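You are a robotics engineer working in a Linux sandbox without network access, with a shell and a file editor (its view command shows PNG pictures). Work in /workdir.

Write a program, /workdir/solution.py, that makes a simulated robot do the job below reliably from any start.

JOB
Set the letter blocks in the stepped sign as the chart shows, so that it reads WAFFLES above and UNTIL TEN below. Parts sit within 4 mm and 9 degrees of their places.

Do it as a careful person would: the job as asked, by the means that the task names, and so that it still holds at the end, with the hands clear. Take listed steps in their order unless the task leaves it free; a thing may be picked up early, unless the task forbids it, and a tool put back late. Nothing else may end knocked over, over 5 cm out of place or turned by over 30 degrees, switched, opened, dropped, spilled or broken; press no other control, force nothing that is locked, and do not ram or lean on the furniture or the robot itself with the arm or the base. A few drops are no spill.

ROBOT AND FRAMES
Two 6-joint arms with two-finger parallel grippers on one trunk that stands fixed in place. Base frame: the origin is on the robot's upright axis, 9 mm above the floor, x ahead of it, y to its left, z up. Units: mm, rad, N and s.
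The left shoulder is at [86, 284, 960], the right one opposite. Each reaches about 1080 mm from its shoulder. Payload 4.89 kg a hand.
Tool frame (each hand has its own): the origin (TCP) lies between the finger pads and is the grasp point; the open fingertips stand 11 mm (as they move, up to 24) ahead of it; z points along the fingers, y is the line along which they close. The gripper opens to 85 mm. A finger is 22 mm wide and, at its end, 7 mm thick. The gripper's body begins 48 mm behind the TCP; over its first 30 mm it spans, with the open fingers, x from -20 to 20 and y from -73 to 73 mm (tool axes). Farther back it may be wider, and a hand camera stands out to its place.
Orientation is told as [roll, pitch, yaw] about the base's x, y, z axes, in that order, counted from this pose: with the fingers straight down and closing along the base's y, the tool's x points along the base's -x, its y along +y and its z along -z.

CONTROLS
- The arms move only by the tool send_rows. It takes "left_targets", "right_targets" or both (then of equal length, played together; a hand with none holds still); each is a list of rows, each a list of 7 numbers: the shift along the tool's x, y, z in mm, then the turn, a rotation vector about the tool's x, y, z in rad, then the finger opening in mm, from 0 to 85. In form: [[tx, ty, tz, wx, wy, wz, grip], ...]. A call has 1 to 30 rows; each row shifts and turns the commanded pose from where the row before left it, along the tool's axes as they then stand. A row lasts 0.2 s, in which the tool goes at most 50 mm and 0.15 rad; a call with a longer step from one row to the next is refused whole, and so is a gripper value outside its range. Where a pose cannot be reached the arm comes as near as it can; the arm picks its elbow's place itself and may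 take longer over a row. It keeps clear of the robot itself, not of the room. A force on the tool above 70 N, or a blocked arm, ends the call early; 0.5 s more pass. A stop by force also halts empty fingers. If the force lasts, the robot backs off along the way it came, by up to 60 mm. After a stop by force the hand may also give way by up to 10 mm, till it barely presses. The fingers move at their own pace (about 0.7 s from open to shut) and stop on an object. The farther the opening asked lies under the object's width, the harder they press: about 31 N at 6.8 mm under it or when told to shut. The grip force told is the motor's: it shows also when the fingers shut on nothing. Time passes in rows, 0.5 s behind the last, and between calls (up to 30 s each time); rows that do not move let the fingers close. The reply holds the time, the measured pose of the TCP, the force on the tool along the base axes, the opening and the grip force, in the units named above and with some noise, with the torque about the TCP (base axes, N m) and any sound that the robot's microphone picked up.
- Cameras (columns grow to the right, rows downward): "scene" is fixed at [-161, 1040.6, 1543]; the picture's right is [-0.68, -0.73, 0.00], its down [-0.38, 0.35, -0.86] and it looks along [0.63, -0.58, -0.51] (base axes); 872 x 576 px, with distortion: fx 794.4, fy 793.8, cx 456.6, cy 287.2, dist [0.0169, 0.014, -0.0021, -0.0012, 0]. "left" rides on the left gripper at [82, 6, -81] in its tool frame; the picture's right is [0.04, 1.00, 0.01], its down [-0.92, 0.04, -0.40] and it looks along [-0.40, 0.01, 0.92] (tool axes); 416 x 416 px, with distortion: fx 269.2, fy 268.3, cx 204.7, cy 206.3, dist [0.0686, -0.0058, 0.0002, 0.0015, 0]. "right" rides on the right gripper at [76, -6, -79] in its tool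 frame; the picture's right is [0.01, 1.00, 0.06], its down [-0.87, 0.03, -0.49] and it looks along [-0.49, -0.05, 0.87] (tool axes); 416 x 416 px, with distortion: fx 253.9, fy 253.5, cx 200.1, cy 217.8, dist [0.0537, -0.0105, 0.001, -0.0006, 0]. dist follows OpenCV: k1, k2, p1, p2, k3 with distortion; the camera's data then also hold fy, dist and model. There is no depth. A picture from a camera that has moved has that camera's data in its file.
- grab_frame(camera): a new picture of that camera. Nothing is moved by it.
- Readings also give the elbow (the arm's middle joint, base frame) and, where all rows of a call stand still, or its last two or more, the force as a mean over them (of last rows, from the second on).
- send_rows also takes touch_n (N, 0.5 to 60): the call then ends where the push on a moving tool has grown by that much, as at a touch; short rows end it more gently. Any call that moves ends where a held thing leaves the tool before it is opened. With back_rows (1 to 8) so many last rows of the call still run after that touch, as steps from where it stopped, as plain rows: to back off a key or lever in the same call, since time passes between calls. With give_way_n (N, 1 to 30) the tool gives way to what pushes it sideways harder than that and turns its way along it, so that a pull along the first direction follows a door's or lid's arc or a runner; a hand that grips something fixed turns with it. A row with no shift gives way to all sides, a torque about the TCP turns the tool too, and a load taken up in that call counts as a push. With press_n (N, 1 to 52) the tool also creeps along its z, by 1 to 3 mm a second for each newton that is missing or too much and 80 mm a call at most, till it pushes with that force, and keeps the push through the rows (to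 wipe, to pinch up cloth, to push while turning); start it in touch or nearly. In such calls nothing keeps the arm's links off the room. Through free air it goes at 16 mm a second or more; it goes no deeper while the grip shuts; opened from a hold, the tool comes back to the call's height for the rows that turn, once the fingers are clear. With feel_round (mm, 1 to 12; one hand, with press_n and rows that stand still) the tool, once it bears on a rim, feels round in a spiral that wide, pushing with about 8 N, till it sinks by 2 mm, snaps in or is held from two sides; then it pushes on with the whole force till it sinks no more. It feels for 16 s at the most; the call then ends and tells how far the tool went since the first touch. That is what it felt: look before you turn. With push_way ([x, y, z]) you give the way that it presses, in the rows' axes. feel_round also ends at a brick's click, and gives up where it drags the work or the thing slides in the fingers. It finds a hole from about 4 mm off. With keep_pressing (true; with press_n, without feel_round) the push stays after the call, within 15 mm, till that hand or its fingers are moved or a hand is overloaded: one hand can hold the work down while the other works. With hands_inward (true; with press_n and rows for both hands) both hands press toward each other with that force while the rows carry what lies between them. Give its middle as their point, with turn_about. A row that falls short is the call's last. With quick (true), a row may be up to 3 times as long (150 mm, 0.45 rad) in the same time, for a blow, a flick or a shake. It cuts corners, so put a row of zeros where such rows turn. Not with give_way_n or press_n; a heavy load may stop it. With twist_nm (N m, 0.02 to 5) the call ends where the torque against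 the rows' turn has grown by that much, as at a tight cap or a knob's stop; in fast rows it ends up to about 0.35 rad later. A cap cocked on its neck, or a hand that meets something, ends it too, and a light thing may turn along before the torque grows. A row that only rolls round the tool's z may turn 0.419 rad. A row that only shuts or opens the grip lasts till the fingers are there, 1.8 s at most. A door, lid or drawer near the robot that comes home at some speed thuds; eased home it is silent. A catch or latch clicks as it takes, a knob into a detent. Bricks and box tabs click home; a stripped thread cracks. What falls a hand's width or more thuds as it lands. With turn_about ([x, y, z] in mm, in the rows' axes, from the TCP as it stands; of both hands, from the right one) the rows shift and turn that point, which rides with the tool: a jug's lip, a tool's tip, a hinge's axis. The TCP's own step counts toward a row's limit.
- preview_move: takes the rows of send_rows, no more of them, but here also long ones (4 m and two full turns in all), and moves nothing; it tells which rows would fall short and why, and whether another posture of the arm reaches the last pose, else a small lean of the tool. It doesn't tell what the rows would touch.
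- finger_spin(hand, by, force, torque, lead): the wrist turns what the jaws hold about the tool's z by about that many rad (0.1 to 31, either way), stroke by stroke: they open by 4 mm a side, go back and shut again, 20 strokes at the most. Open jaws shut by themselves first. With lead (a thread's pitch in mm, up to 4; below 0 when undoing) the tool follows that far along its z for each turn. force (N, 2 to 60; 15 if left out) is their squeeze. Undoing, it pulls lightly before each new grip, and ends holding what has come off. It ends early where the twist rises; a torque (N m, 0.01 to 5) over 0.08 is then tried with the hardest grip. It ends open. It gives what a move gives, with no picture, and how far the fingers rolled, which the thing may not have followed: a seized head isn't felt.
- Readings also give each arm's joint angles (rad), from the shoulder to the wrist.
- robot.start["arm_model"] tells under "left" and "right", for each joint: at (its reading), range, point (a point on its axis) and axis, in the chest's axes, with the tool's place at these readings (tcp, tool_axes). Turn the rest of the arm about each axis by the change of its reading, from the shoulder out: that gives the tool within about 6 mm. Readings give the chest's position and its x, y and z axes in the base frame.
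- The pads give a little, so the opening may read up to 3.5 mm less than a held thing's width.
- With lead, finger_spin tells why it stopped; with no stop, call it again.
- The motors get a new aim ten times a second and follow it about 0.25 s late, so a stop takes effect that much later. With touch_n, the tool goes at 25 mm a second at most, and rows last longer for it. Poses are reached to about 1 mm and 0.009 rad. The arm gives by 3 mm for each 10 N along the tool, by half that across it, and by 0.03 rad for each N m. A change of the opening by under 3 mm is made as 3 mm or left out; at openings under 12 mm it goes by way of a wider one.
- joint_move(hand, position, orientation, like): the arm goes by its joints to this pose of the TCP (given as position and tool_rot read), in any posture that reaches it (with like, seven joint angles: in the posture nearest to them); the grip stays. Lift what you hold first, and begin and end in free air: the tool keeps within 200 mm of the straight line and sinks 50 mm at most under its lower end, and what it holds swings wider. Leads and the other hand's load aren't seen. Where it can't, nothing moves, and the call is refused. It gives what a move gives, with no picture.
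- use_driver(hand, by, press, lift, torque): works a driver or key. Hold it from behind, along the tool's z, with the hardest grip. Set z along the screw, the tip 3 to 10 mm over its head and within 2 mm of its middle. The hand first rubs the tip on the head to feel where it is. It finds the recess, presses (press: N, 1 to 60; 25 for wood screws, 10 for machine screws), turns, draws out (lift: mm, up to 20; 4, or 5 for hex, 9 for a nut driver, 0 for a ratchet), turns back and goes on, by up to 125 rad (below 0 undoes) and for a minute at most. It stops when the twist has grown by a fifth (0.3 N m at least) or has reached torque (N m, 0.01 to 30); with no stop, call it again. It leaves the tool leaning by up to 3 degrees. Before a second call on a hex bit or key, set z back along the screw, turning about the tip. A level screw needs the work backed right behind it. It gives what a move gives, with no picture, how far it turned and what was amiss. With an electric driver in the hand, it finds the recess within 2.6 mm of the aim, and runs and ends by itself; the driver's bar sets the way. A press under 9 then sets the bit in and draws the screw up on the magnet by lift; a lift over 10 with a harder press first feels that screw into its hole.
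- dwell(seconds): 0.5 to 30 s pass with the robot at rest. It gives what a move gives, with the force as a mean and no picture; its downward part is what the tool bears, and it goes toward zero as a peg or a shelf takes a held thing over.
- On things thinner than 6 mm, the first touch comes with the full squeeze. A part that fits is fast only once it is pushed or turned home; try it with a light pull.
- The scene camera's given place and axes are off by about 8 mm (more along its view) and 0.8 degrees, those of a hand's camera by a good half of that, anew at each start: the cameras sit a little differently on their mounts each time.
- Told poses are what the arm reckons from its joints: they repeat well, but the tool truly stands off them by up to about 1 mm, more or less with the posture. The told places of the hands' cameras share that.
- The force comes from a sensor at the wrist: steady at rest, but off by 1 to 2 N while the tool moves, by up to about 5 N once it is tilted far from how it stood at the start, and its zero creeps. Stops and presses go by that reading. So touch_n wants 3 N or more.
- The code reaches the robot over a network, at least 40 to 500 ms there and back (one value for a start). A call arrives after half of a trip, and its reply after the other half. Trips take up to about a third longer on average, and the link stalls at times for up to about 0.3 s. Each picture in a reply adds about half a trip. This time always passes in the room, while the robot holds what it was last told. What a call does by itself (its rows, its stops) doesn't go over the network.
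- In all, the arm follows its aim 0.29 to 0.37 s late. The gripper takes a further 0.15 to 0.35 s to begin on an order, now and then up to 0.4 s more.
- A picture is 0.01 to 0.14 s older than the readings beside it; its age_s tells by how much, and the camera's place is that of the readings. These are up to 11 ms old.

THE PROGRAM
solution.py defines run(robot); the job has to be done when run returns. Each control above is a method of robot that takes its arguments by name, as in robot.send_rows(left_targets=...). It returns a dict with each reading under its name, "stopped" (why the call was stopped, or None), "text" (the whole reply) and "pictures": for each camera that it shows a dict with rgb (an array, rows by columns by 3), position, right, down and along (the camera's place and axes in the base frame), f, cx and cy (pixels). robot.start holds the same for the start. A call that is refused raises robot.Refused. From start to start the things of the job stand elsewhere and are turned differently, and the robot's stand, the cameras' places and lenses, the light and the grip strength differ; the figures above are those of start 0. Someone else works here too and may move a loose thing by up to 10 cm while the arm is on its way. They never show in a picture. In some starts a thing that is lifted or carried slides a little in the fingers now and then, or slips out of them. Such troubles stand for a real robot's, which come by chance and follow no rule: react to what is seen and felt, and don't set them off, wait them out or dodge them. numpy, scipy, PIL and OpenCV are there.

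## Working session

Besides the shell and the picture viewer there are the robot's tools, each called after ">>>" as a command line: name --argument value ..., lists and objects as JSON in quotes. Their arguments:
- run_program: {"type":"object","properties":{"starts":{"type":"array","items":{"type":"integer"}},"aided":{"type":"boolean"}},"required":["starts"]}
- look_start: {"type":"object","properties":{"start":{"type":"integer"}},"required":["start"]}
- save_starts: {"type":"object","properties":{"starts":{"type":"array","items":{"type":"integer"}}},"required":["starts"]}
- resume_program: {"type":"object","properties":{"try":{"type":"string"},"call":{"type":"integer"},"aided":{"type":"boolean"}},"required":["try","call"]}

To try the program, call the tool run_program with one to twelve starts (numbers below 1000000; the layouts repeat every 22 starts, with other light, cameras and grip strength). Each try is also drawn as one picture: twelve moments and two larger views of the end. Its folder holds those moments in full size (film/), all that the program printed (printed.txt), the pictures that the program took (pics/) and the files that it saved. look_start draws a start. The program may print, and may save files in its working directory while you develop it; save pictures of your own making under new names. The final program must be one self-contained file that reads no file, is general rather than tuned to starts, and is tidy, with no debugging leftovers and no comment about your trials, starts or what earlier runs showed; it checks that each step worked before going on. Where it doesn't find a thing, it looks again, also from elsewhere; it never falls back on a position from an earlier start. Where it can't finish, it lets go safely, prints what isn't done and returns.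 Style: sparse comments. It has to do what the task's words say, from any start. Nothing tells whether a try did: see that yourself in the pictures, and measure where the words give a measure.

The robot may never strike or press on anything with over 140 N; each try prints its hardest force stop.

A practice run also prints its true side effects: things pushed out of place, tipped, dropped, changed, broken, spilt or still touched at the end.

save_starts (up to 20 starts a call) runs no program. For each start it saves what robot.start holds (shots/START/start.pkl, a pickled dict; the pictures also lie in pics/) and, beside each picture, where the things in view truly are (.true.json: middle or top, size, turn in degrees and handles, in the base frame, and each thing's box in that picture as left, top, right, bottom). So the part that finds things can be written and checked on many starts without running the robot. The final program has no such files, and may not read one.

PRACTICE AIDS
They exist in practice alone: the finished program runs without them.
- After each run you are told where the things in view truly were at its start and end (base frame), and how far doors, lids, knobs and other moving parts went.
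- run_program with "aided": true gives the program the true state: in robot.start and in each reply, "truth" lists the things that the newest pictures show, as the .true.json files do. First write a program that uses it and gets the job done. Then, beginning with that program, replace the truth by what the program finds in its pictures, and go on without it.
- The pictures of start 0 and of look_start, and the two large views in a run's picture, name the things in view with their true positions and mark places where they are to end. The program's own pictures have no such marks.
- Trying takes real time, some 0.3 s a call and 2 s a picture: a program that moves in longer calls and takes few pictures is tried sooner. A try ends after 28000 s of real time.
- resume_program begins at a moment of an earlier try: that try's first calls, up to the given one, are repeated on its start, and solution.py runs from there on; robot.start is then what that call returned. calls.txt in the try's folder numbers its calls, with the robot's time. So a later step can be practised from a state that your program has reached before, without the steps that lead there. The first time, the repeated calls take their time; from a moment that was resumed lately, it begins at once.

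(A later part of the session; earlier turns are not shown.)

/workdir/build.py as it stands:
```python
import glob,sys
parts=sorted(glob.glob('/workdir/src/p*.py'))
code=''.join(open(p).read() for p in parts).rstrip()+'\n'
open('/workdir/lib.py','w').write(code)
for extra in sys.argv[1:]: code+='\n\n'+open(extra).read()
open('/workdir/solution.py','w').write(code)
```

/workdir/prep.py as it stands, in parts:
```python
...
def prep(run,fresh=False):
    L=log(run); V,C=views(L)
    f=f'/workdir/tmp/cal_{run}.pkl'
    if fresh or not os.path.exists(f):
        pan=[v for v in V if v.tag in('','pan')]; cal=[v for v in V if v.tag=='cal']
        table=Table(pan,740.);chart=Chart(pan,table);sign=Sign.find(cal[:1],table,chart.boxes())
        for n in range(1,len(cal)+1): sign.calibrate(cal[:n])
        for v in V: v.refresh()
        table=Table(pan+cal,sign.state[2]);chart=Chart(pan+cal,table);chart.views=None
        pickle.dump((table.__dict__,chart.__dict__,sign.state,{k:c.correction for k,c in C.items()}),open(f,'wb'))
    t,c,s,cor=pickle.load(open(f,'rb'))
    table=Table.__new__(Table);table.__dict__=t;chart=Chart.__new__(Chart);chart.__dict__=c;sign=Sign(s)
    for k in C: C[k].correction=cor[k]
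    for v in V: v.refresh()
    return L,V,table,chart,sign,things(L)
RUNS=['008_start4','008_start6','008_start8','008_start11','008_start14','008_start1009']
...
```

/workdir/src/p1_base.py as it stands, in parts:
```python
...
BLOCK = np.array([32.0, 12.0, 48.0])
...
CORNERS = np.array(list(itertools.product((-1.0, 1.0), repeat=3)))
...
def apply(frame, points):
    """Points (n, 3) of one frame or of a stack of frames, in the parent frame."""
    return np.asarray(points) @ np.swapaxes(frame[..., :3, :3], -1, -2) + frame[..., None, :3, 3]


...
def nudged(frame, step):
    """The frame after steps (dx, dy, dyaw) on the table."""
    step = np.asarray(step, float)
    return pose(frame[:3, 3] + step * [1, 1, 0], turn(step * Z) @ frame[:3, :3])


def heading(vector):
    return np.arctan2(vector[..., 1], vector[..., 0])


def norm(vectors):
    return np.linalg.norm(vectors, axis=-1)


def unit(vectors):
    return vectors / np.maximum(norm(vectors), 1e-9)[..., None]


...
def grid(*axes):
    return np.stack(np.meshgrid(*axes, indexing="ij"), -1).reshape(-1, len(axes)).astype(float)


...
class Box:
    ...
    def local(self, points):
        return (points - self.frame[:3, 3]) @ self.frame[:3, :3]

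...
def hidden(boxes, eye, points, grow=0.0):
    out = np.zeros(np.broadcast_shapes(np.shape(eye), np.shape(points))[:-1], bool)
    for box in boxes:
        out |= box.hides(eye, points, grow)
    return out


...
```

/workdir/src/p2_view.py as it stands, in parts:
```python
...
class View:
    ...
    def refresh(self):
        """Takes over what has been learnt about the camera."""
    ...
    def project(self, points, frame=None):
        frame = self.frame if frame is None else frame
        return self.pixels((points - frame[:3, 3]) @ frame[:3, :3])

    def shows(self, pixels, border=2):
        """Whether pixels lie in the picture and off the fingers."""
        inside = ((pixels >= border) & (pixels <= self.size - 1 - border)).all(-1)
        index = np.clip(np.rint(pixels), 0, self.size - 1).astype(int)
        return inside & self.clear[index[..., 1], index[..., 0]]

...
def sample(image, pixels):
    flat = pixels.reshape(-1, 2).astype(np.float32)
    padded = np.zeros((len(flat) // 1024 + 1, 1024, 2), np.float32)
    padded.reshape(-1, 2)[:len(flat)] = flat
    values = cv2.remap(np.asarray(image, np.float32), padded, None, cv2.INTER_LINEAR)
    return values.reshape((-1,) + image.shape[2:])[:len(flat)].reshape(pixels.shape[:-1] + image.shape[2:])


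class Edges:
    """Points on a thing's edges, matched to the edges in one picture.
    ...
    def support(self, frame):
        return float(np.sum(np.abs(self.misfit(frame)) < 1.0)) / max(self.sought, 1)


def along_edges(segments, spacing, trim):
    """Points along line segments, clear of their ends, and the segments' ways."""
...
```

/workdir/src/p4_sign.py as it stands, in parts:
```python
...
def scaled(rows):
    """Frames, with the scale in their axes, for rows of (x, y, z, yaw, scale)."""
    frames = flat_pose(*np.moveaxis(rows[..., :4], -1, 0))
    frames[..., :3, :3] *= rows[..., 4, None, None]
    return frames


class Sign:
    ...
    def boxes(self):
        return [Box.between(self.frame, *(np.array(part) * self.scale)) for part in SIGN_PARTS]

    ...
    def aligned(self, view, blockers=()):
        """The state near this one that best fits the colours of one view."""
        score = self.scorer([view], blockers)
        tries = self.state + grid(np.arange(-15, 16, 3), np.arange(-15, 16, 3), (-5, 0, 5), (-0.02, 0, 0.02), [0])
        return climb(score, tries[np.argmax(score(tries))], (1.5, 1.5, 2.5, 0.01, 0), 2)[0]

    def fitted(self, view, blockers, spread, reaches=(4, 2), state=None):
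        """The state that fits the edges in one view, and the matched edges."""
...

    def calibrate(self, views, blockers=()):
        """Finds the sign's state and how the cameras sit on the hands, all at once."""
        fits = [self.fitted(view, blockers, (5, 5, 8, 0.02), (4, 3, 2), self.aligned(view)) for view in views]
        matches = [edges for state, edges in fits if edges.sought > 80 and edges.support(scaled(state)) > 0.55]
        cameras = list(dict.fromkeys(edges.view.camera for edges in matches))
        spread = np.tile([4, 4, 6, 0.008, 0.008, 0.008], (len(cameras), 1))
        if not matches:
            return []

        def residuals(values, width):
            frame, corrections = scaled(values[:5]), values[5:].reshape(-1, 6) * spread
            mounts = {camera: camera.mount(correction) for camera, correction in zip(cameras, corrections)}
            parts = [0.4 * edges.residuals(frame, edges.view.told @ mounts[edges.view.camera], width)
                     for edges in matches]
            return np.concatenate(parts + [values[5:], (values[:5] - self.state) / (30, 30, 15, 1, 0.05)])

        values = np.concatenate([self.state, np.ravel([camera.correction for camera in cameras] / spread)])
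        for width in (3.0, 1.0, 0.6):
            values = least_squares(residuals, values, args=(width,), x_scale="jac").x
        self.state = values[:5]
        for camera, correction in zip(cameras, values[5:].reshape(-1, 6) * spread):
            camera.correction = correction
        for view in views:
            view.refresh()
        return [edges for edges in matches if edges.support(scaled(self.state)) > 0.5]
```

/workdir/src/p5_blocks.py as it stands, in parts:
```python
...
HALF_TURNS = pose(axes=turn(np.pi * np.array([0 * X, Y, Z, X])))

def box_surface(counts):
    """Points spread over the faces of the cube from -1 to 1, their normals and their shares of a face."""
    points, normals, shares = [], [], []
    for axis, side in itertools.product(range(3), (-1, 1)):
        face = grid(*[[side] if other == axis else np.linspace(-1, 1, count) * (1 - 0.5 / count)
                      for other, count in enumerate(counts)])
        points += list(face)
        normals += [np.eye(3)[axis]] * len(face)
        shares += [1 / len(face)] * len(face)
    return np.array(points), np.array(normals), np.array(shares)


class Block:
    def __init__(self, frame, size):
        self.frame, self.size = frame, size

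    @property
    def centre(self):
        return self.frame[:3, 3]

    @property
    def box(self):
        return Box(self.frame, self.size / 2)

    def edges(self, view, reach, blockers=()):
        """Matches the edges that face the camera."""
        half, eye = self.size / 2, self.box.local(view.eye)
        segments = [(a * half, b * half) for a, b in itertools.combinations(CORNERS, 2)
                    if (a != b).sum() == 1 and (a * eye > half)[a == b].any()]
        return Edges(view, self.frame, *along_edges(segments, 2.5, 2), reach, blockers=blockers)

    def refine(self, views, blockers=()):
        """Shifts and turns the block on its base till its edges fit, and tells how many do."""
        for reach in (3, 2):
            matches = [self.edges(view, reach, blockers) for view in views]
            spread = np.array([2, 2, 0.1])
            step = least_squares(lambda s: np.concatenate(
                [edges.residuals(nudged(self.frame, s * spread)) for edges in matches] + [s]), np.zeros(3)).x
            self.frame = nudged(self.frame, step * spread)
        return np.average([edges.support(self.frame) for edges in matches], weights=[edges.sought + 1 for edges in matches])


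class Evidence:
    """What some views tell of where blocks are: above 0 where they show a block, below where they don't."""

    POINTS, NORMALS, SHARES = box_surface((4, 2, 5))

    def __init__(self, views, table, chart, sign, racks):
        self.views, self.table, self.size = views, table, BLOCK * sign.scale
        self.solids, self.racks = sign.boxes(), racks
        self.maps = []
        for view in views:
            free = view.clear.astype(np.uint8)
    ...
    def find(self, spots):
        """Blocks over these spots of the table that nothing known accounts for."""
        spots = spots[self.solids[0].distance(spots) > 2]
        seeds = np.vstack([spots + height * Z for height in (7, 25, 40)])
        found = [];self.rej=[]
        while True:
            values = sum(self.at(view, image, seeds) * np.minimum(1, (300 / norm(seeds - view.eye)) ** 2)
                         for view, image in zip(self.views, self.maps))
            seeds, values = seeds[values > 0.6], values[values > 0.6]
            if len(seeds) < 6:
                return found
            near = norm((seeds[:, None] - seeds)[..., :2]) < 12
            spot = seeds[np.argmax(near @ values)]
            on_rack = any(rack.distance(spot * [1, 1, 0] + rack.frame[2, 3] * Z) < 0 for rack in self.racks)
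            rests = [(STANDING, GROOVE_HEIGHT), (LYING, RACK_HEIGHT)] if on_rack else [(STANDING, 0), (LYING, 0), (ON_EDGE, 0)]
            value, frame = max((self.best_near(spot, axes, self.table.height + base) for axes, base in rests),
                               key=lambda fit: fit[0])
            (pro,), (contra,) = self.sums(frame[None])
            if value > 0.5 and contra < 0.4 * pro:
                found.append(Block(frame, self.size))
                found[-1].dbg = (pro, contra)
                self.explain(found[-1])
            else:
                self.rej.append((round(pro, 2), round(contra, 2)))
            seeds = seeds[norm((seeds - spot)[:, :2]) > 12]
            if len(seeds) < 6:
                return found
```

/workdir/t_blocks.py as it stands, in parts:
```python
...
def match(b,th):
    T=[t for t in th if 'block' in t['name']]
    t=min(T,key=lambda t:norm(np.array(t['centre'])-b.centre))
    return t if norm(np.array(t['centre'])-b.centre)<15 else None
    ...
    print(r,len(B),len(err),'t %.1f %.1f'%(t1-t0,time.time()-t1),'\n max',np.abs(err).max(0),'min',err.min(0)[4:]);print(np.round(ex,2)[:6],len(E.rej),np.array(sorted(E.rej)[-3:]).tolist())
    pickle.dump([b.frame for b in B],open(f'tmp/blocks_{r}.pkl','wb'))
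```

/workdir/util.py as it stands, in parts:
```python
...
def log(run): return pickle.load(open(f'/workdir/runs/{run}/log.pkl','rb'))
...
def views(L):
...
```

View /workdir/tmp/m.png

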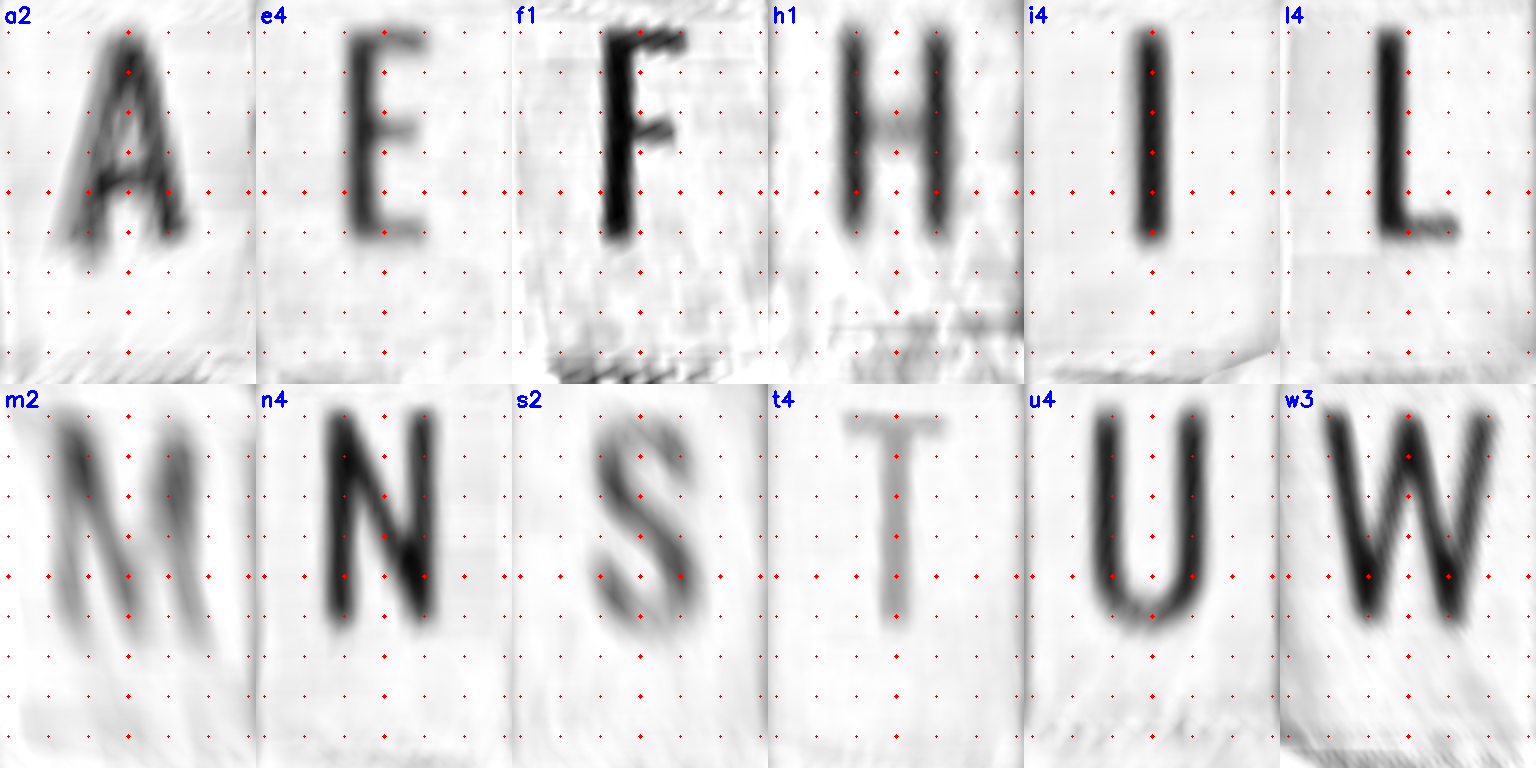

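```bash
cd /workdir && python3 - <<'EOF'
p='src/p5_blocks.py';s=open(p).read()
a=s.index("def box_surface");b=s.index("class Evidence")
s=s[:a]+'''# The strokes of each letter, in mm from the middle of the block's face.
STROKES = {
    "A": [[(-6.3, -5), (0, 19.3), (6.3, -5)], [(-4.5, 0.8), (4.5, 0.8)]],
    "E": [[(4, 19.3), (-2.7, 19.3), (-2.7, -5), (4, -5)], [(-2.7, 7.7), (2.7, 7.7)]],
    "F": [[(4.3, 19.3), (-2.7, 19.3), (-2.7, -5)], [(-2.7, 7.7), (2.8, 7.7)]],
    "H": [[(-5.3, 19.3), (-5.3, -5)], [(5.2, 19.3), (5.2, -5)], [(-5.3, 7.7), (5.2, 7.7)]],
    "I": [[(0, 19.3), (0, -5)]],
    "L": [[(-2.2, 19.3), (-2.2, -5), (5, -5)]],
    "M": [[(-7.7, -5), (-6.5, 19.3), (0, -5), (6.5, 19.3), (7.7, -5)]],
    "N": [[(-5.3, -5), (-5.3, 19.3), (5, -5), (5, 19.3)]],
    "P": [[(-4.3, -5), (-4.3, 19.3), (2, 19.3), (5, 17), (5.6, 13), (5, 9), (2, 6.7), (-4.3, 6.7)]],
    "S": [[(5, 14), (3.5, 18), (0, 19.5), (-3.7, 18), (-4.8, 14), (-3, 10), (3, 4), (5, 0), (3.8, -3.7), (0, -5),
           (-3.7, -3.5), (-5.3, 0.5)]],
    "T": [[(-5, 19.3), (5, 19.3)], [(0, 19.3), (0, -5)]],
    "U": [[(-5.6, 19.3), (-5.6, 1), (-4, -3.5), (0, -5), (4, -3.5), (5.3, 1), (5.3, 19.3)]],
    "W": [[(-9, 19.3), (-5, -5), (0, 19.3), (5, -5), (9.3, 19.3)]],
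}


def glyph(strokes):
    """The ink on a block's face, one pixel to the mm, with the rows running upward."""
    image = np.zeros((int(BLOCK[2]) * 8, int(BLOCK[0]) * 8), np.float32)
    cv2.polylines(image, [np.int32((stroke + BLOCK[::2] / 2) * 8) for stroke in strokes], False, 1.0, 24)
    return cv2.resize(image, None, fx=1 / 8, fy=1 / 8, interpolation=cv2.INTER_AREA)


'''+s[a:s.index("class Block")]+'''class Block:
    """A block, with the odds of each letter in each of the four ways that its box may be turned."""

    FACE = grid(np.arange(-21.5, 22), [-BLOCK[1] / 2], np.arange(-13.5, 14))[:, ::-1].reshape(44, 28, 3) / BLOCK
    FIELD = grid((-10, 10), [-BLOCK[1] / 2], (-7, 20)) / BLOCK
    GLYPHS = np.dstack([glyph(strokes)[::way, ::way] for way in (1, -1) for strokes in STROKES.values()])

    def __init__(self, frame, size):
        self.frame, self.size = frame, size
        self.odds = np.zeros((4, len(STROKES))) + ((frame @ HALF_TURNS)[:, 2, 2:3] > 0.9)
        self.sharpness = np.zeros(4)
        self.views_read = set()

    @property
    def centre(self):
        return self.frame[:3, 3]

    @property
    def box(self):
        return Box(self.frame, self.size / 2)

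    @property
    def lead(self):
        return np.ptp(np.sort(self.odds, None)[-2:])

    @property
    def letter(self):
        return list(STROKES)[np.argmax(self.odds[0])] if self.lead > 8 else None

    def edges(self, view, reach, blockers=()):
        """Matches the edges that face the camera."""
        half, eye = self.size / 2, self.box.local(view.eye)
        segments = [(a * half, b * half) for a, b in itertools.combinations(CORNERS, 2)
                    if (a != b).sum() == 1 and (a * eye > half)[a == b].any()]
        return Edges(view, self.frame, *along_edges(segments, 2.5, 2), reach, blockers=blockers)

    def refine(self, views, blockers=()):
        """Shifts and turns the block on its base till its edges fit, and tells how many do."""
        for reach in (3, 2):
            matches = [self.edges(view, reach, blockers) for view in views]
            spread = np.array([2, 2, 0.1])
            step = least_squares(lambda s: np.concatenate(
                [edges.residuals(nudged(self.frame, s * spread)) for edges in matches] + [s]), np.zeros(3)).x
            self.frame = nudged(self.frame, step * spread)
        return np.average([edges.support(self.frame) for edges in matches], weights=[edges.sought + 1 for edges in matches])

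    def legibility(self, way, eyes, blockers):
        """About how many pixels a mm of one face takes up, seen from each eye."""
        frame = self.frame @ HALF_TURNS[way]
        corners = apply(frame, self.FIELD * self.size)
        rays = corners.mean(0) - eyes
        facing = unit(rays) @ frame[:3, 1]
        return 260 * facing / norm(rays) * (facing > 0.2) * ~hidden(blockers, eyes[..., None, :], corners, 2).any(-1)

    def misfits(self, view, frame):
        """How badly each letter, upright and upside down, and a bare face fit the picture of a face."""
        pixels = view.project(apply(frame, self.FACE * self.size))
        face = sample(view.light, pixels) + 1
        ink = 1 - face / cv2.morphologyEx(face, cv2.MORPH_CLOSE, np.ones((1, 21)), borderType=cv2.BORDER_REPLICATE)
        slope = np.array([pixels[23, 14], pixels[22, 15]]) - pixels[22, 14]
        misfits = []
        for blur in (0.6, 0.9, 1.3):
            kernel = np.exp(-0.5 * (norm(grid(range(-9, 10), range(-9, 10)) @ slope) / blur) ** 2).reshape(19, 19)
            glyphs = cv2.filter2D(self.GLYPHS, -1, kernel / kernel.sum(), borderType=cv2.BORDER_CONSTANT)
            for row, column in itertools.product(range(5), range(1, 4)):
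                part = glyphs[row:row + 44, column:column + 28].reshape(ink.size, -1)
                shared, own = ink.ravel() @ part, (part ** 2).sum(0)
                depth = np.clip(shared / own, 0.55, 1.1)
                misfits.append(depth ** 2 * own - 2 * depth * shared)
        bare = (ink ** 2).sum() + 1.0
        return bare + np.min(misfits, 0).reshape(2, -1), bare

    def read(self, view, blockers):
        if view in self.views_read or not view.shows(view.project(self.box.corners(-2))).all():
            return
        self.views_read.add(view)
        way = 0 if self.box.local(view.eye)[1] < 0 else 2
        sharpness = self.legibility(way, view.eye, blockers)
        seen = Block(self.frame @ HALF_TURNS[way], self.size)
        if sharpness < 0.15 or seen.refine([view], blockers) < 0.5:
            return
        lettered, bare = self.misfits(view, seen.frame)
        weight = 60 * min(sharpness, 0.7) ** 1.5
        self.dbg2 = (sharpness, way, lettered, bare)
        if lettered.min() < 0.35 * bare or lettered.min() > bare:
            self.odds[way:way + 2] += weight * np.log(bare / lettered)
        self.sharpness[way:way + 2] = max(self.sharpness[way], sharpness)
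        likeliest = np.argmax(self.odds.max(1))
        order = np.arange(4) ^ likeliest
        self.frame, self.odds, self.sharpness = self.frame @ HALF_TURNS[likeliest], self.odds[order], self.sharpness[order]


'''+s[b:]
s=s.replace("value > 0.5 and contra < 0.4 * pro","value > 0.3 and contra < 0.5 * pro")
open(p,'w').write(s)

p='src/p4_sign.py';s=open(p).read()
a=s.index("    def calibrate(")
s=s[:a]+'''    def calibrate(self, views, blockers=()):
        """Finds the sign's state and how a camera sits on its hand from that camera's views; counts those used."""
        fits = [self.fitted(view, blockers, (5, 5, 8, 0.02), (4, 3, 2), self.aligned(view)) for view in views]
        matches = [edges for state, edges in fits if edges.sought > 80 and edges.support(scaled(state)) > 0.55]
        if not matches:
            return 0
        camera, spread = views[0].camera, np.array([4, 4, 6, 0.008, 0.008, 0.008])

        def residuals(values, width):
            frame, mount = scaled(values[:5]), camera.mount(values[5:] * spread)
            parts = [0.4 * edges.residuals(frame, edges.view.told @ mount, width) for edges in matches]
            return np.concatenate(parts + [values[5:], (values[:5] - self.state) / (30, 30, 15, 1, 0.05)])

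        values = np.concatenate([self.state, camera.correction / spread])
        for width in (3.0, 1.0, 0.6):
            values = least_squares(residuals, values, args=(width,), x_scale="jac").x
        self.state, camera.correction = values[:5], values[5:] * spread
        for view in views:
            view.refresh()
        return sum(edges.support(scaled(self.state)) > 0.5 for edges in matches)


'''
open(p,'w').write(s)
p='prep.py';s=open(p).read()
s=s.replace("        for n in range(1,len(cal)+1): sign.calibrate(cal[:n])\n","""        S=[]
        for cam in C:
            own=[v for v in cal if v.name==cam]
            for n in range(1,len(own)+1): sign.calibrate(own[:n])
            if len(own)>2: S.append(sign.state)
        sign.state=np.mean(S,0)
""").replace("    return L,V,table","    V=[v for v in V if v.camera.correction.any()]\n    return L,V,table")
open(p,'w').write(s)
EOF
python3 build.py dev_survey.py; python3 prep.py | cut -c1-70; python3 t_blocks.py 2>&1 | grep -v '^ *\[\[\? *[0-9]\{3\}' | tail -30
cat > t_read.py <<'EOF'
from t_blocks import *
rows=[]
for r in sys.argv[1:] or RUNS:
    L,V,table,chart,sign,th=prep(r);t0=time.time()
    B=[Block(f,BLOCK*sign.scale) for f in pickle.load(open(f'tmp/blocks_{r}.pkl','rb'))];out=[]
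    for b in B:
        t=match(b,th);oth=[o.box for o in B if o is not b]+sign.boxes()+chart.boxes()
        for v in V:
            b.dbg2=None;f=b.frame;b.read(v,oth)
            if b.dbg2 and t and t['size'][2]>40:
                sh,way,let,bare=b.dbg2;g=f@HALF_TURNS[way]
                front=np.cos(heading(g[:3,1])-np.radians(t['yaw']+90))>0;k=(int(g[2,2]<0),list(STROKES).index(t['name'][7].upper()))
                if front:
                    o=let.copy();o[k]=1e9;rows.append((sh,1,np.log(min(o.min(),bare)/let[k]),let.min()/bare,t['name'][7],list(STROKES)[o.min(0).argmin()]))
                else: rows.append((sh,0,np.log(let.min()/bare),let.min()/bare,'',''))
        out.append(f"{t['name'][7] if t else '?'}:{list(STROKES)[np.argmax(b.odds[0])]}{b.lead:.0f}")
    print(r,' '.join(out),round(time.time()-t0,1))
for lo,hi in((.15,.2),(.2,.25),(.25,.3),(.3,.4),(.4,.5),(.5,2)):
    for fr in(1,0):
        R=[x for x in rows if lo<=x[0]<hi and x[1]==fr]
        if R: print(lo,fr,len(R),'margin',np.percentile([x[2] for x in R],[0,10,50]).round(2),'ratio',np.percentile([x[3] for x in R],[0,50,90,100]).round(2),[x[4]+x[5] for x in R if x[2]<0 and fr])
EOF
python3 t_read.py
```

```text
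008_start4 [700.439 494.312 736.437   5.333   0.987] {'name': 'stepped
008_start6 [864.157  81.833 741.589   4.467   0.98 ] {'name': 'stepped
008_start8 [693.623 419.071 734.12    5.689   0.931] {'name': 'stepped
008_start11 [843.221 197.519 741.194   4.985   0.971] {'name': 'steppe
008_start14 [911.357  76.451 737.385  -1.692   0.991] {'name': 'steppe
008_start1009 [666.714  94.872 744.009   1.622   0.947] {'name': 'step
{'name': 'letter n block', 'centre': [854.0, 163.0, 767.0], 'size': [3
008_start4 18 18 t 5.8 0.7 
 max [1.21  1.257 0.128 1.637 0.949 2.76  0.253] min [0.716 0.649 0.014]
[] 0 []
008_start6 13 11 t 2.9 0.4 
 max [1.297 0.999 0.111 1.464 0.967 2.3   0.114] min [0.872 0.515 0.025]
008_start8 18 15 t 5.6 0.7 
 max [1.57  1.404 0.467 3.905 0.953 2.149 0.257] min [0.678 0.779 0.02 ]
008_start11 21 15 t 8.6 1.0 
 max [1.188 1.482 0.502 2.269 0.929 4.188 0.157] min [0.688 1.404 0.009]
008_start14 18 18 t 6.6 0.7 
 max [0.782 0.951 0.33  2.398 0.95  3.424 0.251] min [0.742 0.582 0.019]
[] 1 [[0.23, 0.44]]
008_start1009 18 15 t 6.0 0.7 
 max [1.016 1.098 0.274 1.86  0.957 5.172 0.214] min [0.805 0.876 0.02 ]
008_start4 w:W31 a:A37 f:F13 l:L39 n:A0 t:T25 e:E15 i:I20 t:T4 h:H26 p:P4 l:L19 m:M48 u:U31 s:A0 n:A0 e:A0 f:F4 1.6
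008_start6 t:T14 f:A0 u:U32 e:E5 e:E8 l:L14 f:F26 ?:M12 ?:H36 i:I15 s:S14 a:A20 n:A0 0.9
008_start8 ?:H28 l:L3 ?:M19 n:N12 i:I10 f:A0 u:A0 e:A0 s:A0 e:A0 n:N19 ?:P13 a:A0 t:T5 w:W20 f:A0 l:A0 t:T5 1.5
008_start11 s:S32 l:L12 i:I29 t:T27 f:A0 f:A0 t:T8 a:A9 e:E4 l:L59 e:E4 w:W8 ?:M44 n:N28 ?:H16 u:U38 n:N23 ?:P27 ?:A0 ?:A0 ?:A0 2.9
008_start14 l:L9 l:L16 e:E13 n:N3 t:T2 t:A0 f:A0 w:A0 h:H14 m:M13 f:F7 s:S10 a:A0 e:A0 u:A0 n:A0 i:A0 p:P3 1.5
008_start1009 e:E3 t:T43 n:N31 s:A0 a:A3 ?:M23 t:A0 i:A0 f:A0 l:A0 l:L20 w:W13 e:A0 n:A0 f:F4 ?:H24 ?:P12 u:U14 1.9
0.15 1 30 margin [0.12 0.2  0.63] ratio [0.05 0.1  0.19 0.21] []
0.15 0 34 margin [-0.66  0.17  0.79] ratio [0.52 2.21 3.74 5.42] []
0.2 1 27 margin [0.14 0.25 0.57] ratio [0.06 0.11 0.18 0.33] []
0.2 0 29 margin [-0.01  0.06  0.8 ] ratio [0.99 2.22 3.88 7.56] []
0.25 1 33 margin [0.19 0.36 0.65] ratio [0.05 0.09 0.13 0.25] []
0.25 0 25 margin [0.29 0.33 1.05] ratio [1.33 2.87 4.53 5.5 ] []
0.3 1 42 margin [0.07 0.37 0.87] ratio [0.04 0.09 0.12 0.22] []
0.3 0 59 margin [-0.02  0.64  1.13] ratio [0.98 3.09 5.48 8.02] []
0.4 1 6 margin [-2.14 -0.8   1.11] ratio [0.05 0.09 3.19 6.29] ['tI']
0.4 0 8 margin [-0.1   0.23  1.41] ratio [0.9  4.1  7.69 8.93] []
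0.5 1 8 margin [-2.69 -2.66 -0.91] ratio [ 0.08  3.28 10.86 11.07] ['tI', 'tI', 'tI', 'tI']
0.5 0 7 margin [0.74 0.82 1.04] ratio [2.09 2.83 5.83 6.11] []
```

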